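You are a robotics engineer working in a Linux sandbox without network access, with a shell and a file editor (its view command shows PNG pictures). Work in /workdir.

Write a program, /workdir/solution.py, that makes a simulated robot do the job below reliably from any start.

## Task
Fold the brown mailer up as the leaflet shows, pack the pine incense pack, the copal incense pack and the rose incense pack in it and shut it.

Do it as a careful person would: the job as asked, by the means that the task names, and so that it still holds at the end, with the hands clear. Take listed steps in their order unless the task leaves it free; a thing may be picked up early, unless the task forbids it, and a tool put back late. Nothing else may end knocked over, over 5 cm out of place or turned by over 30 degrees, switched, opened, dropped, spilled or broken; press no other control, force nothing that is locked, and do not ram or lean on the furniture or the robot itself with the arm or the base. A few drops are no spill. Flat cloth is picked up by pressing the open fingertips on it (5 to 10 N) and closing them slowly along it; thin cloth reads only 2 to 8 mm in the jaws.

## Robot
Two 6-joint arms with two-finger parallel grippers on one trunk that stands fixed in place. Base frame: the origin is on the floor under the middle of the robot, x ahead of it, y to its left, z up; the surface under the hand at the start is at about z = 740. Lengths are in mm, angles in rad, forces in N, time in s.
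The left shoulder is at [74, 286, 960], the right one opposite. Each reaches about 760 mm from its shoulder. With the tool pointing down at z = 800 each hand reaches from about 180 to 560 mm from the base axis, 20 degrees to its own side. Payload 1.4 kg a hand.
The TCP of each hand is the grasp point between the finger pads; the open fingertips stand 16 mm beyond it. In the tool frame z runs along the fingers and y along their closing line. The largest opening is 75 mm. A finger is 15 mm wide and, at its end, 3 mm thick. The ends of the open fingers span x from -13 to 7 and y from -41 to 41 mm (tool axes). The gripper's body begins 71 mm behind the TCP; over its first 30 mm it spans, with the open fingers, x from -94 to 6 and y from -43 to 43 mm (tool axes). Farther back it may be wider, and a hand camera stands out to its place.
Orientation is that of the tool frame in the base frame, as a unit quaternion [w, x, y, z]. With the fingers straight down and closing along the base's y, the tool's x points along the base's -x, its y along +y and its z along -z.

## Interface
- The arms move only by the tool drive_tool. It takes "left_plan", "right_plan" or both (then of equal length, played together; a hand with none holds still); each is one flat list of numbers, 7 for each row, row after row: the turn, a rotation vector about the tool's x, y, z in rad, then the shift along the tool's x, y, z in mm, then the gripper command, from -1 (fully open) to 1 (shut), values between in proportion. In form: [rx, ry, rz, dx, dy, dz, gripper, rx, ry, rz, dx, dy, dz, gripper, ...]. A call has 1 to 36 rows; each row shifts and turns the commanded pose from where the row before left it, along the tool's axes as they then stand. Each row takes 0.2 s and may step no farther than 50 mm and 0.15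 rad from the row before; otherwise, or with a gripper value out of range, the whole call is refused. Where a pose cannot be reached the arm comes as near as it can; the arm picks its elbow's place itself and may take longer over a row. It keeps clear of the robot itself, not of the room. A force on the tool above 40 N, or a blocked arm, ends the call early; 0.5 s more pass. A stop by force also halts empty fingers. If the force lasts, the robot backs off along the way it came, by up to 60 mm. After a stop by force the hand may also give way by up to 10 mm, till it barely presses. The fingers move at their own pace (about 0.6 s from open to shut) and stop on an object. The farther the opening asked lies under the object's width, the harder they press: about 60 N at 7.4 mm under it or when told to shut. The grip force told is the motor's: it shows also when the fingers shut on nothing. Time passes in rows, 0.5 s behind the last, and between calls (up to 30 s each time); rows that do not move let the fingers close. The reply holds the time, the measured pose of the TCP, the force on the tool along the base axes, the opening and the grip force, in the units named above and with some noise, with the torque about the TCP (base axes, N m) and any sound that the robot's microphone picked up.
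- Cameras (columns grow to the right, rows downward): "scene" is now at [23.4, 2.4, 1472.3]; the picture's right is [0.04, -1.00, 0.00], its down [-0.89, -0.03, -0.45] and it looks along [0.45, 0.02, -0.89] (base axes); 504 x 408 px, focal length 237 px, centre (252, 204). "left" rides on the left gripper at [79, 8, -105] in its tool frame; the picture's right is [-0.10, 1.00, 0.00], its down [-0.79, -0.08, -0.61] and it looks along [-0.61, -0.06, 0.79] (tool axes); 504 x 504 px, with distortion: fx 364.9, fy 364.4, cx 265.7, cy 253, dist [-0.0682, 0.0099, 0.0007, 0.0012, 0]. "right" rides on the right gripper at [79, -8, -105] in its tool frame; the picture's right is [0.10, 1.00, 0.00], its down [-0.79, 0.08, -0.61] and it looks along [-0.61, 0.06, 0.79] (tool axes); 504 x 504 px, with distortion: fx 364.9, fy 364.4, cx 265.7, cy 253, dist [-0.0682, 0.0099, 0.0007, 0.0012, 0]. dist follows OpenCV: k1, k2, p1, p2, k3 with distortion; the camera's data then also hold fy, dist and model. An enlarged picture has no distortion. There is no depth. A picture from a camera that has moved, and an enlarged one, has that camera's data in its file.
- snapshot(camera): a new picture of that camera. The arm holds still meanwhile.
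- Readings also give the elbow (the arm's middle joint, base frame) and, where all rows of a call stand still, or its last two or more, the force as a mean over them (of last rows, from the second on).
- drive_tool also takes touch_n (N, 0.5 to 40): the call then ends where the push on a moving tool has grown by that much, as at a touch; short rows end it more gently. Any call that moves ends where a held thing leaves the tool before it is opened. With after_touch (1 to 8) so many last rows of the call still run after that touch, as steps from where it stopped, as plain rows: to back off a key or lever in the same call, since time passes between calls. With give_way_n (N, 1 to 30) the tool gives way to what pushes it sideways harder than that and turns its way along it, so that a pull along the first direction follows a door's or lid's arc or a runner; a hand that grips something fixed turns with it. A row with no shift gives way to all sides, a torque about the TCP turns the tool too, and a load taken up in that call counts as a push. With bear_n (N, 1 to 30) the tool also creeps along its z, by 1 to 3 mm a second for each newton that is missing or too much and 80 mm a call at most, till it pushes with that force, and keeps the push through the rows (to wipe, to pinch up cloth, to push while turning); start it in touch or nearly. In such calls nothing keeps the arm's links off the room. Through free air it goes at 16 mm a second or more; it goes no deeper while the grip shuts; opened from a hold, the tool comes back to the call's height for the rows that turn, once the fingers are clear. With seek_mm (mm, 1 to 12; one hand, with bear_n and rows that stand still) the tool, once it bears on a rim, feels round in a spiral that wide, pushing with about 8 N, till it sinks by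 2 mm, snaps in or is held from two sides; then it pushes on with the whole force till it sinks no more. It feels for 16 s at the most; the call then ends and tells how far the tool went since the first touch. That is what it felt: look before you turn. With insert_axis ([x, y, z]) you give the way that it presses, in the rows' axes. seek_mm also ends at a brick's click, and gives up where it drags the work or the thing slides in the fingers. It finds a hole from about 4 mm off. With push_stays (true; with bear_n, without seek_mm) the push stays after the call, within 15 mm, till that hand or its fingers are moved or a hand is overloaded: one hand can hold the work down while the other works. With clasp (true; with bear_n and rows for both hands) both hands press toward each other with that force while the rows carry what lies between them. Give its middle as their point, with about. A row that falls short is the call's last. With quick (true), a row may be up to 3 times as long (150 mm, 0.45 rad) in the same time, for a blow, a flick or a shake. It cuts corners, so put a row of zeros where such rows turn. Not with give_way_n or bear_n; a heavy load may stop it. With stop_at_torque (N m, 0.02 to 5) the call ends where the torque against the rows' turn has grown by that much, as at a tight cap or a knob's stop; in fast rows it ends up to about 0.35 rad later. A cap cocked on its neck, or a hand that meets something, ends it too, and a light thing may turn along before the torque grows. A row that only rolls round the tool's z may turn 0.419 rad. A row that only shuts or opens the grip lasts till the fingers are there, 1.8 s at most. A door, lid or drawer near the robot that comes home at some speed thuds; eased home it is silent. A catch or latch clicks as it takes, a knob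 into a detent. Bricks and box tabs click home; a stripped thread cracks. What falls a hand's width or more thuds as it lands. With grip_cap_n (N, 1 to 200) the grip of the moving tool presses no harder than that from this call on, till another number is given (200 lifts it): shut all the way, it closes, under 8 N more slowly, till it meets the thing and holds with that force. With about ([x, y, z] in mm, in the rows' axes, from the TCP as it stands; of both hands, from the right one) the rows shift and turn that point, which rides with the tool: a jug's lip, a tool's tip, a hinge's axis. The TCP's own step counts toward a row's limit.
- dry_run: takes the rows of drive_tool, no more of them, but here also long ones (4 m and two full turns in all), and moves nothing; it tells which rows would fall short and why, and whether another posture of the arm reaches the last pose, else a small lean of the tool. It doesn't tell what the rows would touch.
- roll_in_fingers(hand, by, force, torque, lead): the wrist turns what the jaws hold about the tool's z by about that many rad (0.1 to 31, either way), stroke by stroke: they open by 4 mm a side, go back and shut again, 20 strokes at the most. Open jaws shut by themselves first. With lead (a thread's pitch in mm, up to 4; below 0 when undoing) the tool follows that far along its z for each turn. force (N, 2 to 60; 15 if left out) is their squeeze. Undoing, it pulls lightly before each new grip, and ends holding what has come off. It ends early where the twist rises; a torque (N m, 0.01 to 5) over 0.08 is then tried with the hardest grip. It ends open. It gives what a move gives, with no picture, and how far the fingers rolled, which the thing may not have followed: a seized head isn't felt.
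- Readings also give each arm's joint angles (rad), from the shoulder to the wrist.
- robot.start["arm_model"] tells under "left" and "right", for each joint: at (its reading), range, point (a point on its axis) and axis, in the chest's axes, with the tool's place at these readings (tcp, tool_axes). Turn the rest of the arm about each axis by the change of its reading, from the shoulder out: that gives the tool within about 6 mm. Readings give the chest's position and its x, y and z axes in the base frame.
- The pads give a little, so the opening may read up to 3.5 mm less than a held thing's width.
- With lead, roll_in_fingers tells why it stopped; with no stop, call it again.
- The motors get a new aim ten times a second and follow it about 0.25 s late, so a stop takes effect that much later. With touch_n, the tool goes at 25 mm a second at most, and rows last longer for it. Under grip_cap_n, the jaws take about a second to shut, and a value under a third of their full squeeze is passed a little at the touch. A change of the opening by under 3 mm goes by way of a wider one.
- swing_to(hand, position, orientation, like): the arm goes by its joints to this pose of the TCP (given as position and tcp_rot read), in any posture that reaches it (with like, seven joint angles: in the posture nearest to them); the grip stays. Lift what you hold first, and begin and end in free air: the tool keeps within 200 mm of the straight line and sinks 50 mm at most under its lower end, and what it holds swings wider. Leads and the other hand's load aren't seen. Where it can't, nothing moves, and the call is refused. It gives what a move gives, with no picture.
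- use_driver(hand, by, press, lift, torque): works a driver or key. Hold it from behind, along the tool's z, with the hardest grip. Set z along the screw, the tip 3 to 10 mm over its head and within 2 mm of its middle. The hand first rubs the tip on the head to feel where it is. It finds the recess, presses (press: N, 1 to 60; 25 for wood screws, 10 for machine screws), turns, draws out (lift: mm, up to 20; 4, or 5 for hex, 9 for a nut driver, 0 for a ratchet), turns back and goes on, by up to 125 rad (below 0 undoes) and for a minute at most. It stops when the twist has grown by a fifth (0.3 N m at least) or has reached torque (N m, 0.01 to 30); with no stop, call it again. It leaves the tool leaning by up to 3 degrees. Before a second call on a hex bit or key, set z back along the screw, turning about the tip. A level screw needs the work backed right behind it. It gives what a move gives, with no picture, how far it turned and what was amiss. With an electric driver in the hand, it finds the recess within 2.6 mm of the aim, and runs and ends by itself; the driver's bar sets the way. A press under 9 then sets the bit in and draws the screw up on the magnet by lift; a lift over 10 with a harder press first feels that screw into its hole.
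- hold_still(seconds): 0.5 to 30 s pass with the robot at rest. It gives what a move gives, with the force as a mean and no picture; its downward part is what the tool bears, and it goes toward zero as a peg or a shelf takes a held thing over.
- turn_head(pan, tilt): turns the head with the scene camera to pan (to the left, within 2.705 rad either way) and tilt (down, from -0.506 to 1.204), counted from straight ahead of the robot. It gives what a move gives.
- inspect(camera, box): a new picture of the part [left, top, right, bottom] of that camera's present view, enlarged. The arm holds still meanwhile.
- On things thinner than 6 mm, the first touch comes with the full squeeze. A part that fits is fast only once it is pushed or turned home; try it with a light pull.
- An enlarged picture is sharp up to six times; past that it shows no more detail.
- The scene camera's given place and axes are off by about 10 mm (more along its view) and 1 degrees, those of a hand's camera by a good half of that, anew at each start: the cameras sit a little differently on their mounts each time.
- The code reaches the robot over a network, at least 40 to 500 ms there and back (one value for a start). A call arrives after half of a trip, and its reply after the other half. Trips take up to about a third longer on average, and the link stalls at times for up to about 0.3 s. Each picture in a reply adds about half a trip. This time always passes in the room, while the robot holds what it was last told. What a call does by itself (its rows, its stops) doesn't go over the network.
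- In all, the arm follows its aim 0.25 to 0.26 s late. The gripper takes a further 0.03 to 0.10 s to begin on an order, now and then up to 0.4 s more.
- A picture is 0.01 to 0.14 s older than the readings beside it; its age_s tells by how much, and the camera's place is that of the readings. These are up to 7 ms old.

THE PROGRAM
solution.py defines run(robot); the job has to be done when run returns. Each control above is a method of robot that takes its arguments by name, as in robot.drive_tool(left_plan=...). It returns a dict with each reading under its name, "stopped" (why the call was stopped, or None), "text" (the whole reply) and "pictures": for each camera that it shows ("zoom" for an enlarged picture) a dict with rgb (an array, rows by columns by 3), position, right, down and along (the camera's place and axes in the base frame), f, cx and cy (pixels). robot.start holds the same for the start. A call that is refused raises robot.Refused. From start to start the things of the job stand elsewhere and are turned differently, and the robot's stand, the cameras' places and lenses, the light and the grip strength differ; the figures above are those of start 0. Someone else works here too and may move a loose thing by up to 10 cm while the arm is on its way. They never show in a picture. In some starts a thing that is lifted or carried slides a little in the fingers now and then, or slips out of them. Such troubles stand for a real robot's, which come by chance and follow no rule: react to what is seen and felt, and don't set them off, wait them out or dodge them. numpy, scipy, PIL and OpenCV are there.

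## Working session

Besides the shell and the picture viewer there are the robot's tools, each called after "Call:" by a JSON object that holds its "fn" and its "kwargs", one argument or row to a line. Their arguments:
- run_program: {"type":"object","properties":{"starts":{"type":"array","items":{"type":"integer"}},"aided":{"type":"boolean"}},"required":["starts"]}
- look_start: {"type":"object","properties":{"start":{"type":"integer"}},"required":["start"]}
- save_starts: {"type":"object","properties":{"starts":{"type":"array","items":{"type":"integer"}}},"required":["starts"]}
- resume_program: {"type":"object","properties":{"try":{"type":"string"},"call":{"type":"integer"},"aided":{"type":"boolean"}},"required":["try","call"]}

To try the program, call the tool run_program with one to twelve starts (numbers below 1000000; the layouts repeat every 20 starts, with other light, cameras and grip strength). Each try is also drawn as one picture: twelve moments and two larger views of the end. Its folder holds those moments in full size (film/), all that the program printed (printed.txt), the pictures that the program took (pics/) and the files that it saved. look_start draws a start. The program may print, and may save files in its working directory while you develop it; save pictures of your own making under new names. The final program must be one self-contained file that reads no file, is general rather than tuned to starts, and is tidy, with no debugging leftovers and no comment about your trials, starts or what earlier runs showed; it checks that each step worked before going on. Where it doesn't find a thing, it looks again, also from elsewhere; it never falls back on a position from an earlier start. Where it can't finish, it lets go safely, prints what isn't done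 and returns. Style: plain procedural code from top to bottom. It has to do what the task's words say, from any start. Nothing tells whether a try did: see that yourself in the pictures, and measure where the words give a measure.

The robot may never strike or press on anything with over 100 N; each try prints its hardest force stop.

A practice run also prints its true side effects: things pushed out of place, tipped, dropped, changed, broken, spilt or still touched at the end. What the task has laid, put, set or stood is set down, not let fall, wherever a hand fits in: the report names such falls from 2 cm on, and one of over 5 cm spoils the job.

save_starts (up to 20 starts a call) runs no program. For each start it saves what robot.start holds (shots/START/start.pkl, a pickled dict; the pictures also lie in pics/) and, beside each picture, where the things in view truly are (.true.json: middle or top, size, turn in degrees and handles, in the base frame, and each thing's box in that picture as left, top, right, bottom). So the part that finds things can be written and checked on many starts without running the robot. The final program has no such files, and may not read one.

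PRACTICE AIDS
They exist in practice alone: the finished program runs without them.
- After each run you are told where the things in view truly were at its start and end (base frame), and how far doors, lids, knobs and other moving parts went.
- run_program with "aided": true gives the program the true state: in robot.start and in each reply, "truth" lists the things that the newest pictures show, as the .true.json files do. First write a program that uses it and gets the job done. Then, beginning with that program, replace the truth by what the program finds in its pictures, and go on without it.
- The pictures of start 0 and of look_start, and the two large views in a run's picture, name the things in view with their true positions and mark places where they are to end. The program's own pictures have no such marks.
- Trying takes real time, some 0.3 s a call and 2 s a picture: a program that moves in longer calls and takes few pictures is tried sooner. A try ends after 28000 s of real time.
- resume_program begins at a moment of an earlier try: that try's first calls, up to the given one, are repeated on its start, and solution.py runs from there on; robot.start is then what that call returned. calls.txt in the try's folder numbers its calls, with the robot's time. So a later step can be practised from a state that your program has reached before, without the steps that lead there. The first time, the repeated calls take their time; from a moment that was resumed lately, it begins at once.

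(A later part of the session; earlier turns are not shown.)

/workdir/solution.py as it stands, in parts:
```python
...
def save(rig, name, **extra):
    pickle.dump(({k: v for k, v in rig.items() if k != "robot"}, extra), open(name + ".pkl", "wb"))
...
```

Call:
{"fn": "run_program", "kwargs": {
  "starts": [7,12,2],
  "aided": true
}}

```text
start 7: the program ran to its end; ended at 748 s after 408 calls; force stops 1, the hardest at 40 N; side effects: none; picture: runs/073_start7/film.png
truly, at the start (base frame, mm): brown mailer middle [365.0, 4.0, 741.0], turned -93.0 degrees; pine incense pack middle [396.0, 336.0, 748.0], turned -79.0 degrees; brown mailer inside top [369.0, 4.0, 743.0], turned -93.0 degrees; copal incense pack middle [611.0, -210.0, 748.0], turned -64.0 degrees; rose incense pack middle [531.0, -310.0, 748.0], turned 91.0 degrees; mould wall middle [315.0, -455.0, 763.0], turned -90.0 degrees; mould wall middle [346.0, -455.0, 763.0], turned -90.0 degrees; brown mailer left front ear middle [290.0, 138.0, 741.0], turned to -0.0 degrees (shut 90.0, open 0.0); mould wall middle [377.0, -455.0, 763.0], turned -90.0 degrees; brown mailer front wall middle [282.0, 8.0, 741.0], turned to 0.0 degrees (shut 90.0, open 0.0); mould wall middle [408.0, -455.0, 763.0], turned -90.0 degrees; brown mailer left outer wall middle [372.0, 153.0, 741.0], turned to -0.0 degrees (shut 90.0, open 0.0); brown mailer left wall top middle [374.0, 192.0, 741.0], turned to -0.0 degrees (shut 90.0, open 0.0); rammer middle [446.0, -455.0, 771.0], turned -90.0 degrees; parts rack middle [420.0, -455.0, 749.0], turned -90.0 degrees; brown mailer left inner wall middle [375.0, 230.0, 741.0], turned to -0.0 degrees (shut 90.0, open 0.0)
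truly, at the end (base frame, mm): brown mailer middle [397.0, 6.0, 741.0], turned -98.0 degrees; pine incense pack middle [398.0, 9.0, 783.0], turned 173.0 degrees; brown mailer inside top [401.0, 6.0, 743.0], turned -98.0 degrees; copal incense pack middle [399.0, 16.0, 751.0], turned 174.0 degrees; rose incense pack middle [399.0, 9.0, 767.0], turned -10.0 degrees; mould wall middle [346.0, -455.0, 763.0], turned -90.0 degrees; mould wall middle [315.0, -455.0, 763.0], turned -90.0 degrees; mould wall middle [377.0, -455.0, 763.0], turned -90.0 degrees; mould wall middle [408.0, -455.0, 763.0], turned -90.0 degrees; rammer middle [446.0, -455.0, 771.0], turned -90.0 degrees; parts rack middle [420.0, -455.0, 749.0], turned -90.0 degrees; rammer middle [486.0, -455.0, 771.0], turned -90.0 degrees; brown mailer right wall top middle [381.0, -103.0, 813.0], turned to 84.6 degrees (shut 90.0, open 0.0); brown mailer left wall top middle [412.0, 116.0, 813.0], turned to 83.7 degrees (shut 90.0, open 0.0); rammer middle [526.0, -455.0, 771.0], turned -90.0 degrees; brown mailer left front ear middle [380.0, 120.0, 778.0], turned to 89.3 degrees (shut 90.0, open 0.0)
truly, parts that move: brown mailer left front ear turns from 90 (shut) to 0 (open) degrees: -0 at the start, -0.4 to 112.6 on the way, 89.3 at the end; brown mailer front wall turns from 90 (shut) to 0 (open) degrees: 0 at the start, -0.6 to 108.4 on the way, 80.3 at the end; brown mailer left outer wall turns from 90 (shut) to 0 (open) degrees: -0 at the start, -0.2 to 90.1 on the way, 89.6 at the end; brown mailer left wall top turns from 90 (shut) to 0 (open) degrees: -0 at the start, -2.1 to 87.1 on the way, 83.7 at the end; brown mailer left inner wall turns from 90 (shut) to 0 (open) degrees: -0 at the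 start, -0 to 143.7 on the way, 95.7 at the end; brown mailer right inner wall turns from 90 (shut) to 0 (open) degrees: -0 at the start, -0.1 to 144.8 on the way, 94.8 at the end; brown mailer left back ear turns from 90 (shut) to 0 (open) degrees: 0 at the start, 0 to 124.2 on the way, 89.4 at the end; brown mailer left lid wing turns from 90 (shut) to 0 (open) degrees: 0 at the start, 0 to 172 on the way, 93.5 at the end

start 12: the program ran to its end; ended at 569 s after 301 calls; force stops 0; side effects: none; picture: runs/073_start12/film.png
truly, at the start (base frame, mm): brown mailer middle [238.0, -99.0, 741.0], turned -86.0 degrees; pine incense pack middle [351.0, 266.0, 748.0], turned -86.0 degrees; brown mailer inside top [242.0, -99.0, 743.0], turned -86.0 degrees; copal incense pack middle [463.0, -284.0, 748.0], turned -71.0 degrees; rose incense pack middle [450.0, -368.0, 748.0], turned -91.0 degrees; brown mailer left back ear middle [309.0, 38.0, 741.0], turned to 0.0 degrees (shut 90.0, open 0.0); brown mailer left outer wall middle [227.0, 50.0, 741.0], turned to -0.0 degrees (shut 90.0, open 0.0); brown mailer left wall top middle [224.0, 88.0, 741.0], turned to -0.0 degrees (shut 90.0, open 0.0); brown mailer left inner wall middle [221.0, 126.0, 741.0], turned to -0.0 degrees (shut 90.0, open 0.0); brown mailer left lid wing middle [391.0, 41.0, 741.0], turned to 0.0 degrees (shut 90.0, open 0.0); brown mailer back wall middle [321.0, -93.0, 741.0], turned to -0.0 degrees (shut 90.0, open 0.0); brown mailer lid middle [402.0, -87.0, 741.0], turned to -0.0 degrees (shut 90.0, open 0.0); brown mailer front wall middle [155.0, -105.0, 741.0], turned to -0.0 degrees (shut 90.0, open 0.0); brown mailer right inner wall middle [255.0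, -324.0, 741.0], turned to -0.0 degrees (shut 90.0, open 0.0); brown mailer right wall top middle [252.0, -286.0, 741.0], turned to -0.0 degrees (shut 90.0, open 0.0); brown mailer right back ear middle [329.0, -223.0, 741.0], turned to 0.0 degrees (shut 90.0, open 0.0)
truly, at the end (base frame, mm): brown mailer middle [385.0, -2.0, 741.0], turned 18.0 degrees; pine incense pack middle [234.0, 295.0, 748.0], turned -61.0 degrees; brown mailer inside top [384.0, 1.0, 743.0], turned 18.0 degrees; copal incense pack middle [510.0, -308.0, 748.0], turned -60.0 degrees; rose incense pack middle [538.0, -371.0, 748.0], turned -76.0 degrees; rammer middle [476.0, -555.0, 771.0], turned -90.0 degrees; rammer middle [436.0, -555.0, 771.0], turned -90.0 degrees; rammer middle [396.0, -555.0, 771.0], turned -90.0 degrees; mould wall middle [358.0, -555.0, 763.0], turned -90.0 degrees; parts rack middle [370.0, -555.0, 749.0], turned -90.0 degrees; mould wall middle [327.0, -555.0, 763.0], turned -90.0 degrees; blue t-shirt middle [439.0, 540.0, 742.0], its own corners (two of the hem, then the upper outer ends) [[179.0, 722.0, 742.0], [179.0, 358.0, 743.0], [566.0, 265.0, 743.0], [566.0, 815.0, 743.0]], the middle of its top edge [663.0, 540.0, 742.0], 100% lying open; brown mailer front wall middle [401.0, -49.0, 777.0], turned to 87.4 degrees (shut 90.0, open 0.0); mould wall middle [296.0, -555.0, 763.0], turned -90.0 degrees; mailer leaflet middle [666.0, -59.0, 883.0], turned -91.0 degrees; mould wall middle [265.0, -555.0, 763.0], turned -90.0 degrees
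truly, parts that move: brown mailer left back ear turns from 90 (shut) to 0 (open) degrees: 0 at the start, -0.5 to 114.4 on the way, 89.4 at the end; brown mailer left outer wall turns from 90 (shut) to 0 (open) degrees: -0 at the start, -0.2 to 90.3 on the way, 89.7 at the end; brown mailer left wall top turns from 90 (shut) to 0 (open) degrees: -0 at the start, -3.4 to 91 on the way, 80.3 at the end; brown mailer left inner wall turns from 90 (shut) to 0 (open) degrees: -0 at the start, -0 to 141.6 on the way, 99 at the end; brown mailer left lid wing turns from 90 (shut) to 0 (open) degrees: 0 at the start, 0 to 0 on the way, 0 at the end; brown mailer back wall turns from 90 (shut) to 0 (open) degrees: -0 at the start, -0.4 to 105.5 on the way, 90.9 at the end; brown mailer lid turns from 90 (shut) to 0 (open) degrees: -0 at the start, -4.5 to 6.2 on the way, 0.6 at the end; brown mailer front wall turns from 90 (shut) to 0 (open) degrees: -0 at the start, -0 to 112.8 on the way, 87.4 at the end
EXC Failed('a pack could not be put in') [('pack right', 501.3)] ['do_job:1882', 'pack_from:1850']

start 2: the program ran to its end; ended at 489 s after 285 calls; force stops 0; side effects: none; picture: runs/073_start2/film.png
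truly, at the start (base frame, mm): brown mailer middle [278.0, -76.0, 741.0], turned -118.0 degrees; pine incense pack middle [237.0, 232.0, 748.0], turned -112.0 degrees; brown mailer inside top [282.0, -78.0, 743.0], turned -118.0 degrees; copal incense pack middle [495.0, -312.0, 748.0], turned 92.0 degrees; rose incense pack middle [464.0, -369.0, 748.0], turned -91.0 degrees; brown mailer right lid wing middle [364.0, -265.0, 741.0], turned to 0.0 degrees (shut 90.0, open 0.0); brown mailer right back ear middle [290.0, -230.0, 741.0], turned to 0.0 degrees (shut 90.0, open 0.0); brown mailer left front ear middle [267.0, 77.0, 741.0], turned to -0.0 degrees (shut 90.0, open 0.0); brown mailer left outer wall middle [347.0, 56.0, 741.0], turned to -0.0 degrees (shut 90.0, open 0.0); brown mailer right outer wall middle [210.0, -208.0, 741.0], turned to -0.0 degrees (shut 90.0, open 0.0); brown mailer lid middle [424.0, -152.0, 741.0], turned to -0.0 degrees (shut 90.0, open 0.0); brown mailer front wall middle [205.0, -38.0, 741.0], turned to -0.0 degrees (shut 90.0, open 0.0); brown mailer left wall top middle [365.0, 90.0, 741.0], turned to -0.0 degrees (shut 90.0, open 0.0); brown mailer right inner wall middle [174.0, -276.0, 741.0], turned to -0.0 degrees (shut 90.0, open 0.0); brown mailer back wall middle [352.0, -115.0, 741.0], turned to -0.0 degrees (shut 90.0, open 0.0); brown mailer tuck flap middle [493.0, -188.0, 741.0], turned to -0.0 degrees (shut 90.0, open 0.0)
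truly, at the end (base frame, mm): brown mailer middle [389.0, 9.0, 741.0], turned 21.0 degrees; pine incense pack middle [248.0, 304.0, 748.0], turned -75.0 degrees; brown mailer inside top [388.0, 13.0, 743.0], turned 21.0 degrees; copal incense pack middle [383.0, 1.0, 751.0], turned 109.0 degrees; rose incense pack middle [372.0, 43.0, 761.0], turned 112.0 degrees; brown mailer tuck flap middle [368.0, 66.0, 936.0], turned to 0.4 degrees (shut 90.0, open 0.0); brown mailer front wall middle [408.0, -41.0, 776.0], turned to 81.3 degrees (shut 90.0, open 0.0); brown mailer lid middle [370.0, 61.0, 858.0], turned to -0.6 degrees (shut 90.0, open 0.0); brown mailer right wall top middle [493.0, 48.0, 813.0], turned to 77.1 degrees (shut 90.0, open 0.0); brown mailer right front ear middle [504.0, 18.0, 778.0], turned to 89.4 degrees (shut 90.0, open 0.0); brown mailer back wall middle [372.0, 56.0, 777.0], turned to 86.3 degrees (shut 90.0, open 0.0); brown mailer left wall top middle [286.0, -30.0, 813.0], turned to 77.7 degrees (shut 90.0, open 0.0); brown mailer right inner wall middle [489.0, 46.0, 779.0], turned to 102.2 degrees (shut 90.0, open 0.0); brown mailer left front ear middle [297.0, -60.0, 778.0], turned to 89.4 degrees (shut 90.0, open 0.0); brown mailer right outer wall middle [496.0, 49.0, 777.0], turned to 89.7 degrees (shut 90.0, open 0.0); brown mailer left inner wall middle [290.0, -28.0, 779.0], turned to 101.6 degrees (shut 90.0, open 0.0)
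truly, parts that move: brown mailer right lid wing turns from 90 (shut) to 0 (open) degrees: 0 at the start, 0 to 0.1 on the way, 0 at the end; brown mailer right back ear turns from 90 (shut) to 0 (open) degrees: 0 at the start, 0 to 116.2 on the way, 89.4 at the end; brown mailer left front ear turns from 90 (shut) to 0 (open) degrees: -0 at the start, -0 to 112 on the way, 89.4 at the end; brown mailer left outer wall turns from 90 (shut) to 0 (open) degrees: -0 at the start, -0.2 to 90.1 on the way, 89.7 at the end; brown mailer right outer wall turns from 90 (shut) to 0 (open) degrees: -0 at the start, -0.1 to 90.1 on the way, 89.7 at the end; brown mailer lid turns from 90 (shut) to 0 (open) degrees: -0 at the start, -4.4 to 6.8 on the way, -0.6 at the end; brown mailer front wall turns from 90 (shut) to 0 (open) degrees: -0 at the start, -0 to 106.9 on the way, 81.3 at the end; brown mailer left wall top turns from 90 (shut) to 0 (open) degrees: -0 at the start, -3.7 to 82.6 on the way, 77.7 at the end
EXC Stopped('out of reach, approached as far as the arm can: row 4 (row 4: the arm would meet the other arm; short by 21.0 mm and 0.0 rad)') [('turn back', 485.4)] ['do_job:1884', 'turn_back:1855', 'drive:1971', 'drive:608']
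```

```bash
cd /workdir; sed -n '/== square/,$p' runs/073_start7/debug.txt | cut -c1-220; for s in 12 2; do echo; sed -n '/== square/,$p' runs/073_start$s/debug.txt | cut -c1-220 | head -40; done
```

```text
== square 420s call 220
   square 5 tilt -0.8 [-57.4 -21.5  -0.1] 3.8 B=45.1 F=85.7 Lfe=89.4 Li=102.2 Lo=89.7 Lt=77.1 Rbe=89.1 Rfe=89.4 Ri=98.8 Ro=89.6 Rt=80.5 | 378 25 741 yaw -89 tilt 0
   box [373.3  18.4   0.3] 2.2 B=45.1 F=89.2 Lfe=89.4 Li=102.5 Lo=89.7 Lt=76.8 Rbe=89.2 Rfe=89.4 Ri=99.1 Ro=89.7 Rt=80.3 | 378 25 741 yaw -89 tilt 0
   box [347.8  -3.8  49.3] 2.2 B=45.1 F=90.3 Lfe=89.4 Li=102.9 Lo=89.7 Lt=76.4 Rbe=89.2 Rfe=89.4 Ri=99.4 Ro=89.7 Rt=79.9 | 352 1 741 yaw -40 tilt 0
      live B=76.6 F=90.4 Lfe=89.4 LID=6.8 Rbe=89.3 Rfe=89.4 Ri=99.4 Ro=89.7 Rt=79.9 | 352 1 742 yaw -40 tilt 1
      live B=76.6 F=90.0 Lfe=89.4 LID=1.0 Rbe=89.3 Rfe=89.4 Ri=99.4 Ro=89.7 Rt=79.9 | 352 1 741 yaw -40 tilt 0
   box [346.4  -4.6  49. ] 2.2 B=76.4 F=89.9 Lbe=89.4 Lfe=89.4 Li=102.9 Lo=89.7 Lt=76.3 LID=0.8 Rfe=89.4 | 351 0 741 yaw -40 tilt 0
   box [383.5   3.2 109.8] 2.2 B=76.4 F=89.7 Lbe=89.4 Lfe=89.4 Li=103.0 Lo=89.7 Lt=76.2 LID=0.7 Rfe=89.4 | 386 6 742 yaw 21 tilt 0
   square 13 width 99.7 [54.5 -6.9 69.9] [-45.2  21.5   0.1] B=77.1 F=91.1 Lbe=89.4 Lfe=89.4 Li=103.0 Lo=89.7 Lt=76.2 LID=0.7 Rbe=89.3 Ri=99.5 | 386 5 744 yaw 20 tilt 3
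   square 18 width 84.7 [39.8 -7.3 71. ] [-44.9  21.6   0.3] B=91.1 F=91.1 Lbe=89.4 Lfe=89.4 Li=103.0 Lo=89.8 Lt=76.2 LID=0.7 Rbe=89.4 Ri=99.6 Rt=79.7 | 387 5 744 yaw 20 tilt 3
== pack right 488s call 256
   packs [ 522.9 -315.6    0. ] 0.81 [260.3 392.1  29.8] 0.79 [ 605.4 -215.4   25.5] 0.67
   locate [-1.3 -1.9 -0.4] {'back': 90, 'lid': -3} missed 0.000
   true  | 387 5 741 yaw 20 tilt 0 | mine [382.2   1.3 109.5]
   pack [ 605.4 -215.4   25.5] 24 [ 6.6  6.5 -0.8] 0.58
   put [  7.5 -11.1  22.3] 35.8 B=90.8 F=84.4 Lbe=89.4 Li=103.1 Lo=89.8 Rbe=89.4 Rfe=89.4 Ri=99.7 Ro=89.7 Rt=79.6 | 387 5 741 yaw 20 tilt 0
   packs [ 522.9 -315.3    0. ] 0.79 [260.3 392.1  29.8] 0.79 [380.5   2.6  18.9] 0.66
   locate [-0.2 -0.1  0.1] {'back': 90, 'lid': 1} missed 0.000
   true  | 387 5 741 yaw 20 tilt 0 | mine [382.    1.2 109.6]
   pack [ 522.9 -315.3    0. ] 4 [3.  3.3 0.3] 0.68
   put [ 7.4 -9.4 32.9] 35.5 B=90.7 F=84.4 Lbe=89.4 Li=103.1 Lt=76.1 Rbe=89.4 Rfe=89.4 Ri=99.7 Ro=89.7 Rt=79.6 | 387 5 741 yaw 20 tilt 0
   packs [385.6   2.9  15.1] 0.77 [260.6 392.4  29.7] 0.79
== turn back 542s call 294
   box [384.4   2.3 109.3] 2.2 B=90.6 F=89.3 Lbe=89.4 Lfe=89.4 Li=103.1 Lo=89.8 Lt=76.1 Rfe=89.4 Ri=99.7 Ro=89.7 | 387 4 741 yaw 20 tilt 0
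   box [386.7  -2.1  -3.4] 2.2 B=90.4 F=87.9 Lbe=89.4 Lfe=89.4 Li=103.1 Lo=89.8 Lt=76.1 Rfe=89.4 Ri=99.7 Ro=89.7 | 394 5 741 yaw -93 tilt 0
   locate [0.5 4.3 0.3] {'back': 91, 'lid': 0} missed 0.000
   true Lt=76.1 | 393 5 741 yaw -92 tilt 0 | mine [387.2   2.3  -3.1]
== pack left 570s call 310
   packs [260.5 391.9  29.8] 0.79 [407.8   5.6  84.5] 0.43
   locate [-0.1 -0.1  0.1] {'back': 91, 'lid': 0} missed 0.000
   true  | 393 5 741 yaw -92 tilt 0 | mine [387.    2.2  -3. ]
   pack [260.5 391.9  29.8] -4 [-0.9 -0.9  0. ] 0.79
   put [  6.6 -11.   48.3] 35.8 B=90.3 F=84.5 Lbe=89.4 Li=103.2 Lt=76.1 Rbe=89.4 Rfe=89.4 Ri=99.7 Ro=89.7 Rt=79.6 | 393 5 741 yaw -92 tilt 0
== flaps 600s call 329
   locate [ 0.2  0.1 -0.1] {'back': 91, 'lid': -1} missed 0.000
   true Lt=76.1 | 393 5 741 yaw -92 tilt 0 | mine [387.2   2.3  -3.1]
   top [ -13.2 -108.6   68.6] B=90.2 F=84.3 Lt=76.1 Rbe=89.4 Rfe=89.4 Ri=92.5 Ro=89.7 Rt=87.9 | 393 5 741 yaw -92 tilt 0
   top [-12.4 109.2  68.8] B=90.1 F=84.2 Lbe=89.4 Lfe=89.4 Li=93.2 Lo=89.7 Lt=87.1 Rt=87.0 | 393 5 741 yaw -92 tilt 0
   locate [-0.2 -0.1  0.1] {'back': 91, 'lid': 0} missed 0.000
   true Rt=87.0 | 393 5 741 yaw -92 tilt 0 | mine [387.    2.2  -3. ]
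== wing right 627s call 342
      live F=86.3 Lbe=89.4 Lfe=89.4 Li=93.4 Lo=89.6 Lt=86.0 LID=0.8 Rbe=89.4 Ri=92.5 Rw=127.5 Rt=86.9 | 397 4 741 yaw -92 tilt 0
   wing [-9.3  5.6 -0.1] 8.0 F=86.3 Lbe=89.4 Lfe=89.4 Li=93.9 Lo=89.6 Lt=85.5 LID=3.4 Rbe=89.4 Rw=172.0 Rt=86.6 | 397 4 741 yaw -92 tilt 0
   locate [ 4.  -0.6 -0.2] {'right wing': 93, 'back': 88, 'lid': -1} missed 0.000
   true Lt=85.5 Rt=86.6 | 397 4 741 yaw -93 tilt 0 | mine [391.    1.6  -3.3]
== wing left 658s call 358
      live F=87.7 Lbe=89.4 Li=94.0 Lw=126.3 Lo=89.6 Lt=85.4 LID=1.4 Rfe=89.4 Ri=92.9 Ro=89.6 Rt=86.5 | 397 5 741 yaw -93 tilt 0
   wing [-6.  -5.4  3.1] 7.7 F=87.7 Lbe=89.4 Li=94.1 Lw=172.0 Lt=85.3 LID=4.8 Rbe=89.4 Rfe=89.4 Ri=93.0 Ro=89.6 Rt=86.4 | 397 5 741 yaw -93 tilt 0
   locate [ 0.  -0.4 -0.3] {'left wing': 93, 'back': 86, 'lid': -3} missed 0.001
   true Lt=85.3 Rw=91.9 Rt=86.4 | 397 5 741 yaw -93 tilt 0 | mine [391.1   1.2  -3.6]
== tuck 688s call 374
   tuck 2.2 B=81.6 Lbe=89.3 Li=94.1 Lw=93.6 Lo=89.6 Lt=85.3 LID=1.2 | 395 5 743 yaw -93 tilt 1
   tuck [ 1.7  0.2 -0.4] 2.2 Lbe=89.3 Lfe=89.4 Li=94.1 Lw=93.6 Lo=89.6 Lt=85.3 LID=8.7 TUCK=18.4 | 393 4 743 yaw -95 tilt 1
   tuck [ 3.4  2.1 -5.3] 2.2 B=82.0 F=87.5 Lbe=89.3 Lfe=89.4 Li=94.1 Lw=93.6 Lo=89.6 Lt=85.3 LID=11.8 TUCK=54.2 | 392 4 744 yaw -100 tilt 3
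   tuck [  6.3   5.3 -13.2] 2.6 B=87.2 F=87.4 Lbe=89.4 Lfe=89.4 Li=94.3 Lw=93.6 Lo=89.6 Lt=85.1 LID=14.1 TUCK=89.4 | 398 10 750 yaw -103 tilt 4
   locate [-3.2  1.7 -5.4] {'tuck': 45, 'back': 90, 'lid': -3} missed 0.000
   true Lt=85.1 Rw=91.9 Rt=86.2 | 393 6 741 yaw -98 tilt 0 | mine [387.8   2.8  -9. ]
== lid 713s call 387
   cradle (8, 66) [ 8.9 -0.7  4.7] 65.9 B=87.1 F=87.2 Lbe=89.4 Lfe=89.4 Li=94.3 Lw=93.5 Lo=89.6 Lt=85.1 LID=10.3 Rw=91.8 TUCK=62.8 | 394 7 742 yaw -98 tilt 0
   cradle (14, 82) [ 3.5 -0.3  7.6] 65.9 B=90.9 F=86.5 Lbe=89.4 Lfe=89.4 Li=95.5 Lw=94.5 Lo=89.6 Lt=83.9 LID=13.2 Rw=91.8 TUCK=74.1 | 394 7 741 yaw -98 tilt 0
   cradle (17, 98) [-1.2 -1.5  5.8] 65.9 B=91.1 F=86.5 Lbe=89.4 Lfe=89.4 Li=95.5 Lw=107.3 Lo=89.6 Lt=83.9 LID=17.9 Rw=91.8 TUCK=87.9 | 394 7 741 yaw -98 tilt 0
   cradle (20, 116) [-5.1 -0.8  6.1] 48.0 B=91.1 F=86.2 Lbe=89.4 Lfe=89.4 Li=95.5 Lw=108.4 Lo=89.6 Lt=83.9 LID=20.9 Rw=91.8 TUCK=104.0 | 394 7 741 yaw -98 tilt 0
   cradle (27, 119) [-6.2 -0.5 -0.4] 47.0 B=91.1 F=84.4 Lbe=89.4 Lfe=89.4 Li=95.5 Lw=111.6 Lo=89.6 Lt=83.9 LID=30.3 Rw=91.8 TUCK=112.2 | 394 7 741 yaw -98 tilt 0
   cradle (36, 120) [-6.2 -0.3 -1.7] 46.7 B=91.1 F=84.3 Lbe=89.4 Lfe=89.4 Li=95.5 Lw=93.6 Lo=89.6 Lt=83.8 LID=40.3 Rw=91.8 TUCK=114.7 | 393 7 741 yaw -98 tilt 0
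   cradle (45, 120) [-7.8 -0.8 -3.5] 47.7 B=91.1 F=84.2 Lbe=89.4 Lfe=89.4 Li=95.6 Lw=93.6 Lo=89.6 Lt=83.8 LID=51.9 Rw=91.8 TUCK=111.7 | 394 7 741 yaw -98 tilt 0
   cradle (53, 119) [-10.4  -2.   -8.5] 48.0 B=91.1 F=81.4 Lbe=89.4 Lfe=89.3 Li=95.6 Lw=93.6 Lo=89.6 Lt=83.8 LID=66.3 Rw=91.8 TUCK=103.0 | 394 7 741 yaw -98 tilt 0
   cradle (60, 116) [-7.8 -1.  -7.8] 45.4 B=91.0 F=80.4 Lbe=89.4 Lfe=89.3 Li=95.7 Lw=93.5 Lo=89.6 Lt=83.7 LID=70.0 Rw=91.8 TUCK=99.8 | 396 7 741 yaw -98 tilt 0
   lid 63 [-6.8 -0.9 -5.6] B=91.0 F=80.4 Lbe=89.4 Lfe=89.3 Li=95.7 Lw=93.5 Lo=89.6 Lt=83.7 LID=70.0 Rw=91.8 TUCK=99.8 | 396 7 741 yaw -98 tilt 0
   lid 70 [ 1.8 -0.8 -2.3] B=91.0 F=80.3 Lbe=89.4 Lfe=89.3 Li=95.7 Lw=93.5 Lo=89.6 Lt=83.7 LID=69.5 Rw=91.8 TUCK=99.8 | 397 6 741 yaw -98 tilt 0
   lid 84 [ 2.9 -0.8 -9.4] B=91.0 F=80.3 Lbe=89.4 Lfe=89.3 Li=95.7 Lw=93.5 Lo=89.6 Lt=83.7 LID=91.9 Rt=84.6 TUCK=87.4 | 397 6 741 yaw -98 tilt 0
   lid 90 [ 4.2 -0.5 -5.7] B=91.0 F=80.3 Lbe=89.4 Lfe=89.3 Li=95.7 Lw=93.5 Lo=89.6 Lt=83.7 LID=91.9 Rt=84.6 TUCK=87.4 | 397 6 741 yaw -98 tilt 0
      live B=91.0 F=80.3 Lbe=89.4 Lfe=89.3 Li=95.7 Lw=93.5 Lo=89.6 Lt=83.7 LID=91.9 Rt=84.6 TUCK=87.5 | 397 6 741 yaw -98 tilt 0
   true Lt=85.1 Rw=91.9 Rt=86.2 | 393 6 741 yaw -98 tilt 0 | mine [387.8   2.8  -9. ]

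== square 426s call 223
   square 5 tilt -1.2 [-57.5 -22.2   0.7] 3.6 B=45.7 F=87.2 Lfe=89.4 Li=98.3 Lo=89.6 Lt=81.0 Rbe=89.2 Rfe=89.4 Ri=98.3 Ro=89.6 Rt=81.1 | 374 -40 741 yaw -89 tilt 0
   box [375.  -39.8   1.3] 2.2 B=45.7 F=90.1 Lfe=89.4 Li=98.4 Lo=89.7 Lt=80.9 Rbe=89.2 Rfe=89.4 Ri=98.4 Ro=89.7 Rt=80.9 | 374 -40 741 yaw -89 tilt 0
   box [350.5  -2.9  48.9] 2.2 B=45.7 F=90.1 Lfe=89.4 Li=98.7 Lo=89.7 Lt=80.6 Rbe=89.2 Rfe=89.4 Ri=98.7 Ro=89.7 Rt=80.6 | 350 -4 742 yaw -42 tilt 0
      live B=76.4 F=90.4 Lfe=89.4 LID=6.2 Rbe=89.3 Rfe=89.4 Ri=98.8 Ro=89.7 Rt=80.6 | 350 -4 742 yaw -41 tilt 0
      live B=76.4 F=90.4 Lfe=89.4 LID=0.9 Rbe=89.3 Rfe=89.4 Ri=98.8 Ro=89.7 Rt=80.6 | 350 -4 741 yaw -41 tilt 0
   box [348.   -4.5  48.7] 2.2 B=76.3 F=90.2 Lbe=89.3 Lfe=89.4 Li=98.8 Lo=89.7 Lt=80.6 Rfe=89.4 | 348 -6 741 yaw -42 tilt 0
   box [383.7   4.3 109.7] 2.2 B=76.3 F=89.7 Lbe=89.3 Lfe=89.4 Li=98.8 Lo=89.7 Lt=80.6 Rbe=89.3 | 383 3 742 yaw 19 tilt 0
   square 13 width 101.9 [55.  -5.9 67.1] [-46.9  21.8   2.5] B=76.9 F=91.1 Lbe=89.3 Lfe=89.4 Li=98.8 Lo=89.7 Lt=80.5 Rbe=89.3 Ri=98.8 Rt=80.5 | 384 1 745 yaw 19 tilt 4
   square 18 width 99.8 [52.1 -6.5 68.7] [-47.7  21.7   2.4] B=77.0 F=91.1 Lbe=89.4 Lfe=89.4 Li=98.9 Lo=89.6 Lt=80.5 Rbe=89.4 Ri=98.9 Rt=80.5 | 385 0 745 yaw 19 tilt 5
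   square 22 width 98.3 [49.8 -7.1 69.9] [-48.5  22.    2.5] B=77.3 F=91.1 Lbe=89.6 Lfe=89.4 Li=99.0 Lo=89.6 Lt=80.3 Rbe=89.6 Ri=99.0 Rt=80.3 | 386 -2 746 yaw 18 tilt 5
   square 26 width 85.3 [35.9 -7.  69.9] [-49.4  22.3   2.6] B=91.1 F=91.1 Lbe=89.4 Lfe=89.4 Li=99.0 Lo=89.7 Lt=80.3 LID=0.7 Rbe=89.4 Ri=99.0 Rt=80.3 | 386 -3 745 yaw 18 tilt 4
== pack right 501s call 261
   packs [ 543.6 -369.7   15. ] 0.80 [241.  302.6  30.3] 0.71 [ 511.4 -306.3   31.1] 0.46
   locate [ 1.5 -5.  -0.8] {'back': 90, 'lid': -3} missed 0.000
   true  | 385 -2 741 yaw 18 tilt 0 | mine [385.2  -0.7 108.8]
   pack [ 511.4 -306.3   31.1] 0 [-2.   3.2 -0.8] 0.00
   packs [ 543.7 -369.6   15. ] 0.80 [246.2 305.6  30.3] 0.72 [ 511.6 -306.5   30.8] 0.46
   locate [ 0.2 -0.3 -0.1] {'back': 90, 'lid': -3} missed 0.003
   true  | 385 -2 741 yaw 18 tilt 0 | mine [385.4  -1.  108.7]
   pack [ 511.6 -306.5   30.8] 0 [-1.9  3.3 -0.5] 0.00
   packs [ 543.4 -369.7   15. ] 0.80 [241.1 302.3  30.5] 0.71 [ 511.6 -306.5   30.8] 0.46
   locate [ 0.1  0.  -0. ] {'back': 90, 'lid': -3} missed 0.002
   true  | 385 -2 741 yaw 18 tilt 0 | mine [385.5  -1.  108.7]
   pack [ 511.6 -306.5   30.8] 0 [-2.7  3.2 -0.3] 0.00
   packs [ 543.7 -369.6   15. ] 0.80 [246.2 305.6  30.3] 0.72 [ 511.6 -306.5   30.8] 0.46
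   locate [ 0.7 -0.1  0.1] {'back': 90, 'lid': -1} missed 0.002
   true  | 385 -2 741 yaw 18 tilt 0 | mine [386.2  -1.1 108.8]
   pack [ 511.6 -306.5   30.8] 0 [-2.8  3.2 -0.3] 0.00
   packs [ 543.4 -369.7   15. ] 0.80 [241.1 302.3  30.5] 0.71 [ 511.6 -306.5   30.8] 0.46
   locate [-1.  0.  0.] {'back': 90, 'lid': 0} missed 0.002
   true  | 385 -2 741 yaw 18 tilt 0 | mine [385.2  -1.1 108.8]
   pack [ 511.6 -306.5   30.8] 0 [-2.3  3.1 -0.5] 0.00
   packs [ 543.7 -369.6   15. ] 0.80 [241.  302.6  30.3] 0.71 [ 511.6 -306.5   30.8] 0.46
   locate [-0.6  0.5  0.1] {'back': 89, 'lid': 3} missed 0.001
   true  | 385 -2 741 yaw 18 tilt 0 | mine [384.6  -0.5 108.9]
   pack [ 511.6 -306.5   30.8] 0 [-2.7  3.2 -0.5] 0.00
   packs [ 543.6 -369.7   15. ] 0.80 [241.  302.6  30.3] 0.71 [ 511.4 -306.3   31. ] 0.46
   locate [ 0.5 -0.2 -0. ] {'back': 89, 'lid': 3} missed 0.000
   true  | 385 -2 741 yaw 18 tilt 0 | mine [385.1  -0.8 108.9]

== square 352s call 194
   square 5 tilt -1.1 [-57.2 -21.1  -0.2] 3.1 B=45.6 F=86.8 Lfe=89.4 Li=100.2 Lo=89.6 Lt=79.1 Rbe=89.2 Rfe=89.4 Ri=100.6 Ro=89.7 Rt=78.7 | 380 -3 741 yaw -90 tilt 0
   box [375.8  -4.1   0.1] 3.1 B=45.6 F=87.2 Lfe=89.4 Li=100.2 Lo=89.7 Lt=79.1 Rbe=89.2 Rfe=89.4 Ri=100.6 Ro=89.7 Rt=78.7 | 380 -3 741 yaw -90 tilt 0
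   box [347.9  -1.3  49.7] 3.1 B=45.6 F=87.1 Lfe=89.4 Li=100.2 Lo=89.6 Lt=79.1 Rbe=89.2 Rfe=89.4 Ri=100.6 Ro=89.7 Rt=78.7 | 354 -2 741 yaw -41 tilt 0
      live B=76.6 F=87.1 Lfe=89.4 LID=6.8 Rbe=89.3 Rfe=89.4 Ri=100.6 Ro=89.7 Rt=78.7 | 354 -2 742 yaw -41 tilt 0
      live B=76.6 F=87.1 Lfe=89.4 LID=0.9 Rbe=89.3 Rfe=89.4 Ri=100.6 Ro=89.7 Rt=78.7 | 354 -2 741 yaw -41 tilt 0
   box [348.8  -0.9  49.8] 2.1 B=76.5 F=89.0 Lbe=89.3 Lfe=89.4 Li=100.3 Lo=89.7 Lt=79.0 Rfe=89.4 | 354 -1 741 yaw -40 tilt 0
   box [385.    6.  109.7] 2.1 B=76.5 F=89.7 Lbe=89.3 Lfe=89.4 Li=100.3 Lo=89.7 Lt=79.0 Rfe=89.4 | 389 5 741 yaw 20 tilt 0
   square 13 width 103.0 [54.7 -7.4 67.9] [-48.3  20.9   2.6] B=77.1 F=91.1 Lbe=89.4 Lfe=89.4 Li=100.3 Lo=89.7 Lt=79.0 Rbe=89.4 Ri=100.9 | 391 2 744 yaw 20 tilt 3
   square 18 width 88.2 [40.5 -7.5 68.3] [-47.7  21.    2.7] B=91.1 F=91.1 Lbe=89.4 Lfe=89.4 Li=100.4 Lo=89.7 Lt=78.9 Rbe=89.4 Ri=101.0 Rt=78.3 | 391 1 743 yaw 20 tilt 2
== pack right 414s call 229
   packs [ 457.5 -369.9   -1. ] 0.80 [ 489.2 -311.7    1.3] 0.65 [255.7 306.1  15. ] 0.61
   locate [ 2.1 -4.9 -0.6] {'back': 89, 'lid': 2} missed 0.002
   true LID=0.8 | 391 1 741 yaw 20 tilt 0 | mine [387.1   1.1 109.1]
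   pack [ 489.2 -311.7    1.3] 0 [ 5.6 -0.2  0.2] 0.64
   put [  6.8 -12.9  20.7] 35.7 B=90.9 F=81.8 Lbe=89.4 Li=100.4 Lo=89.7 LID=0.8 Rbe=89.4 Rfe=89.4 Ri=101.0 Ro=89.7 Rt=78.3 | 391 1 741 yaw 20 tilt 0
   packs [ 457.5 -369.9   -1. ] 0.78 [259.7 306.8  15. ] 0.61 [389.2   0.   13.7] 0.61 [ 631.6 -620.9   -2.4] 0.32
   locate [ 0.2 -0.3 -0.1] {'back': 89, 'lid': 3} missed 0.000
   true LID=0.8 | 391 1 741 yaw 20 tilt 0 | mine [387.2   0.8 109. ]
   pack [389.2   0.   13.7] 0 [2.7 9.2 4.9] 0.43
   put [  5.1 -13.3  32.5] 35.7 B=86.3 F=81.3 Lfe=89.4 Li=101.6 Lt=77.7 Rbe=89.4 Rfe=89.4 Ri=102.2 Ro=89.7 Rt=77.1 | 389 9 741 yaw 21 tilt 0
   packs [ 457.8 -369.9   -1. ] 0.78 [387.8   3.1  18.7] 0.69 [259.7 306.8  15. ] 0.60
   locate [-1.3  8.1  1.3] {'back': 86, 'lid': -1} missed 0.000
   true  | 389 9 741 yaw 21 tilt 0 | mine [385.9   8.9 110.3]
   pack [ 457.8 -369.9   -1. ] 0 [4.8 0.6 0. ] 0.80
   put [  4.5 -12.   50.4] 35.7 B=86.3 F=81.3 Li=101.6 Lo=89.7 Lt=77.7 Rbe=89.4 Rfe=89.4 Ri=102.2 Ro=89.7 Rt=77.1 | 389 9 741 yaw 21 tilt 0
== turn back 485s call 283
   !! 489s left hand out of reach, approached as far as the arm can: row 4 (row 4: the arm would meet the other arm; short by 21.0 mm and 0.0 rad)
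EXC Stopped('out of reach, approached as far as the arm can: row 4 (row 4: the arm would meet the other arm; short by 21.0 mm and 0.0 rad)') [('turn back', 485.4)] ['do_job:1884', 'turn_back:1855', 'drive:1971', 'drive:6
```

View /workdir/runs/073_start7/film.png

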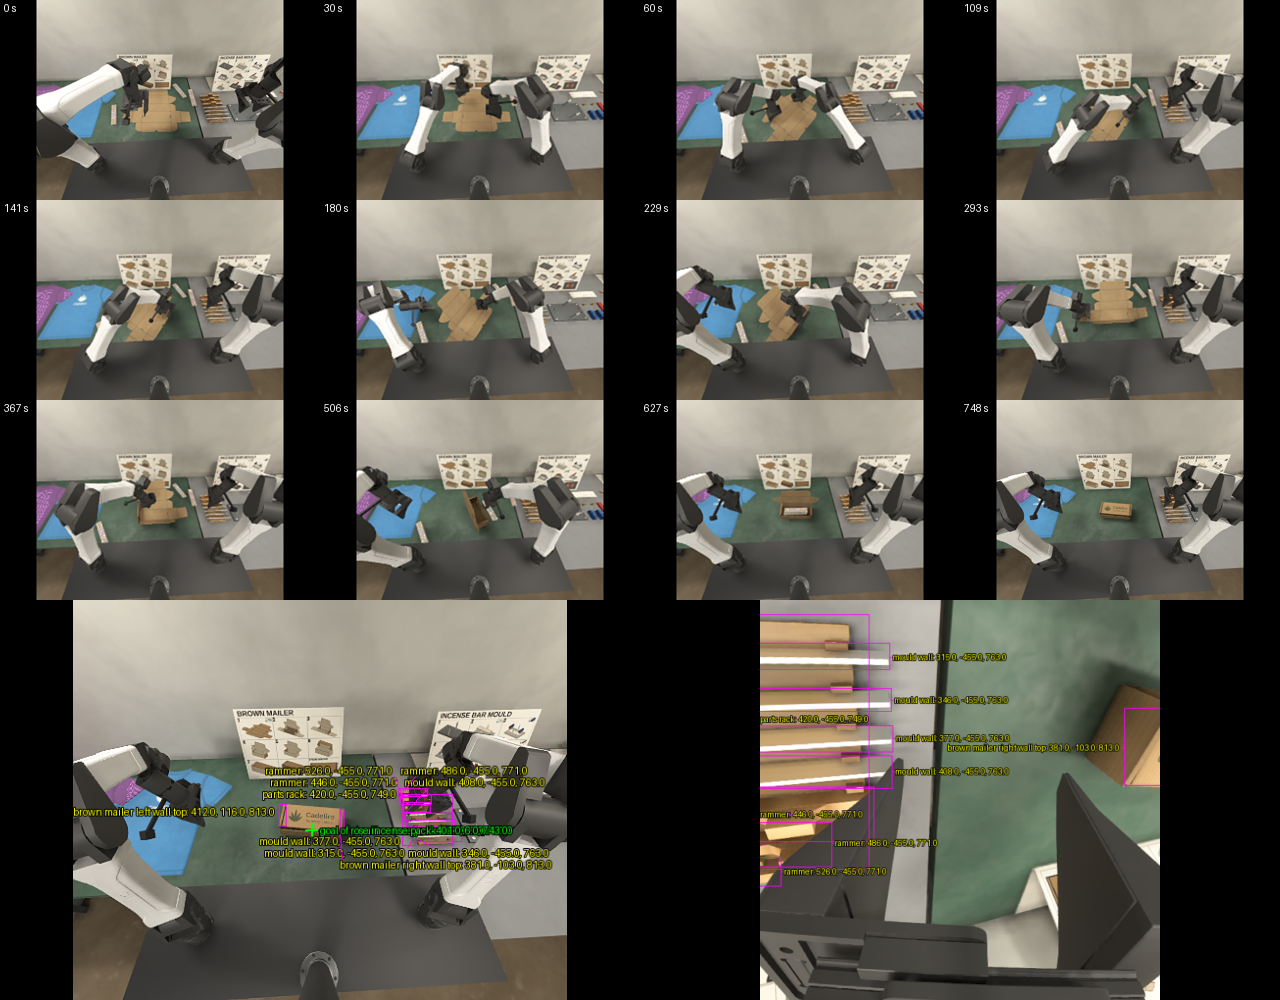

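```bash
cd /workdir && cat src/g_packsee.py; ls -la --time-style=full-iso runs/073_start*/debug.txt runs/072_start*/debug.txt solution.py | cut -c30-; ls runs/073_start12/pics | tail -12
```

```text
# ---------------------------------------------------------------- finding the packs
# A pack's place is (x, y, turn of its length).

PACK = vec(172, 36, 16)
PLAN_STEP = 4.0
PLAN = np.stack(np.broadcast_arrays(np.arange(100, 760, PLAN_STEP), np.arange(-660, 660, PLAN_STEP)[:, None], TABLE), -1)


def ramp(value, low, high):
    return np.clip((value - low) / (high - low), 0, 1)


def off_green(view):
    """The logarithms of a picture's red, green and blue, less those of the green table."""
    soft = np.log(cv2.GaussianBlur(view["rgb"].astype(np.float32), (0, 0), 1.0) + 4)
    green = soft[..., 1] - (soft[..., 0] + soft[..., 2]) / 2
    green[(soft[..., 1] < 3.6) | (soft[..., 2] > soft[..., 1])] = 0
    return np.moveaxis(soft - np.median(soft[green > np.percentile(green, 94)], 0), -1, 0)


def pack_map(view):
    """How much each pixel looks like a pack: lighter and a little warmer than the green table."""
    r, g, b = off_green(view)
    return ramp(g, 0.1, 0.3) * ramp(r - g, 0.04, 0.14) * ramp(r - b, 0.46, 0.36) * (0.3 + 0.7 * ramp(r - b, 0.08, 0.18))


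def pack_pattern(along, across):
    """Weights for points about a pack's middle: its body counts for it, a band round it against it."""
    body = ramp(abs(along), 88, 84) * ramp(abs(across), 20, 16)
    band = ramp(abs(along), 104, 100) * ramp(abs(across), 30, 26) - body
    return body / body.sum() - band / band.sum()


def fit_pack(view, likeness, place):
    """The place near a guess where a pack matches the picture best, and how well it does."""
    along, across = np.meshgrid(np.arange(-104, 105, 2.0), np.arange(-30, 31, 2.0))
    pattern, local = pack_pattern(along, across), np.stack([along, across, np.full(along.shape, PACK[2] / 2)], -1)

    def match(place):
        return (sample(likeness, project(view, in_room(place, local)), 0.3) * pattern).sum()

    for scale in (3, 1.5, 0.7, 0.3):
        for step in (np.r_[rz(place[2])[:2, 0], 0], np.r_[rz(place[2])[:2, 1], 0], vec(0, 0, 0.7)):
            place = max((place + step * scale * move for move in (0, -1, 1, -2, 2)), key=match)
    pixels, body = project(view, in_room(place, local)), pattern > 0
    seen, pale = sample(likeness, pixels, 0.3), sample(view["rgb"].min(-1).astype(np.float32), pixels, 0)
    sides = [~body & side for side in (along > 88, along < -88, across > 20, across < -20)]
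    beyond = sample(likeness, project(view, in_room(place, [[[(end * x, y, 8) for y in (-6, 0, 6)] for x in range(88, 136, 4)] for end in (-1, 1)])), 0)
    if max(pale[side].mean() for side in sides) > 0.84 * pale[body].mean() or beyond.max(2).min(1).max() > 0.42:
        return place, 0.0
    return place, (match(place) + seen[body].mean() - max(seen[side].mean() for side in sides)) / 2


def plan_of(view, image, height, outside):
    return sample(image.astype(np.float32), project(view, PLAN + (0, 0, height)), outside)


def packs_in(view, least=0.4):
    """The places of the packs that lie on the table in a picture, the best match first."""
    likeness = pack_map(view)
    plan = plan_of(view, likeness, PACK[2] / 2, 0.3)
    x, y = np.meshgrid(*[np.arange(-108, 109, PLAN_STEP)] * 2)
    turns = np.arange(-90, 90, 5.0)
    matches = np.array([cv2.filter2D(plan, -1, pack_pattern(x * cos(a) + y * sin(a), y * cos(a) - x * sin(a)).astype(np.float32))
                        for a in turns])
    found = []
    while matches.max() > 0.8 * least and len(found) < 8:
        k, row, column = np.unravel_index(matches.argmax(), matches.shape)
        found.append(fit_pack(view, likeness, vec(*PLAN[row, column, :2], turns[k])))
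        matches[:, (abs(in_box(found[-1][0], PLAN)[..., :2]) < (110, 27)).all(-1)] = 0
    DEBUG("   packs", *["%s %.2f" % pack for pack in found if pack[1] > 0.25])
    return [place for place, match in sorted(found, key=lambda pack: -pack[1]) if match > least]
1 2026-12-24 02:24:37.390564024 +0000 runs/072_start12/debug.txt
9 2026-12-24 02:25:06.712808137 +0000 runs/072_start17/debug.txt
9 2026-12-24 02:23:31.721108903 +0000 runs/072_start2/debug.txt
1 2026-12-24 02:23:29.399439612 +0000 runs/072_start7/debug.txt
1 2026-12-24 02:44:28.087492701 +0000 runs/073_start12/debug.txt
0 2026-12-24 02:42:36.126033485 +0000 runs/073_start2/debug.txt
1 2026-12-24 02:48:40.559503350 +0000 runs/073_start7/debug.txt
1 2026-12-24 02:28:17.351451757 +0000 solution.py
336_zoom.json
336_zoom.png
337_zoom.json
337_zoom.png
339_right.json
339_right.png
341_zoom.json
341_zoom.png
343_zoom.json
343_zoom.png
345_right.json
345_right.png
```

```bash
cd /workdir && python3 -c "
from PIL import Image
a=Image.open('runs/073_start12/pics/345_right.png'); b=Image.open('runs/073_start12/pics/341_zoom.png'); print(a.size,b.size)
o=Image.new('RGB',(a.width+b.width,max(a.height,b.height))); o.paste(a,(0,0)); o.paste(b,(a.width,0)); o.save('tmp.png')"; python3 - <<'E'
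import os,glob
for r in ('073_start7',):
    f=sorted(glob.glob('/workdir/runs/%s/s*.pkl'%r)); t0=os.path.getmtime('/workdir/solution.py')
    print([(x[-7:-4],round(os.path.getmtime(x)-t0)) for x in f])
E
grep "==" runs/073_start7/debug.txt
```

```text
(504, 504) (504, 408)
[('000', 67), ('018', 105), ('030', 147), ('041', 179), ('052', 218), ('063', 255), ('095', 358), ('118', 415), ('131', 472), ('143', 509), ('155', 544), ('188', 638), ('220', 736), ('256', 851), ('294', 924), ('310', 963), ('329', 1003), ('342', 1035), ('358', 1080), ('374', 1130), ('387', 1171)]
== room 0s call 0
== sliding the blank into reach 24s call 18
== sliding the blank into reach 49s call 30
== raising the back wall 68s call 41
== raising the back wall 94s call 52
== raising the back wall 118s call 63
== raising the front wall 186s call 95
== turning the blank straight 222s call 118
== raising the right side 255s call 131
== raising the left side 279s call 143
== folding the left side 303s call 155
== folding the right side 362s call 188
== square 420s call 220
== pack right 488s call 256
== turn back 542s call 294
== pack left 570s call 310
== flaps 600s call 329
== wing right 627s call 342
== wing left 658s call 358
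== tuck 688s call 374
== lid 713s call 387
```

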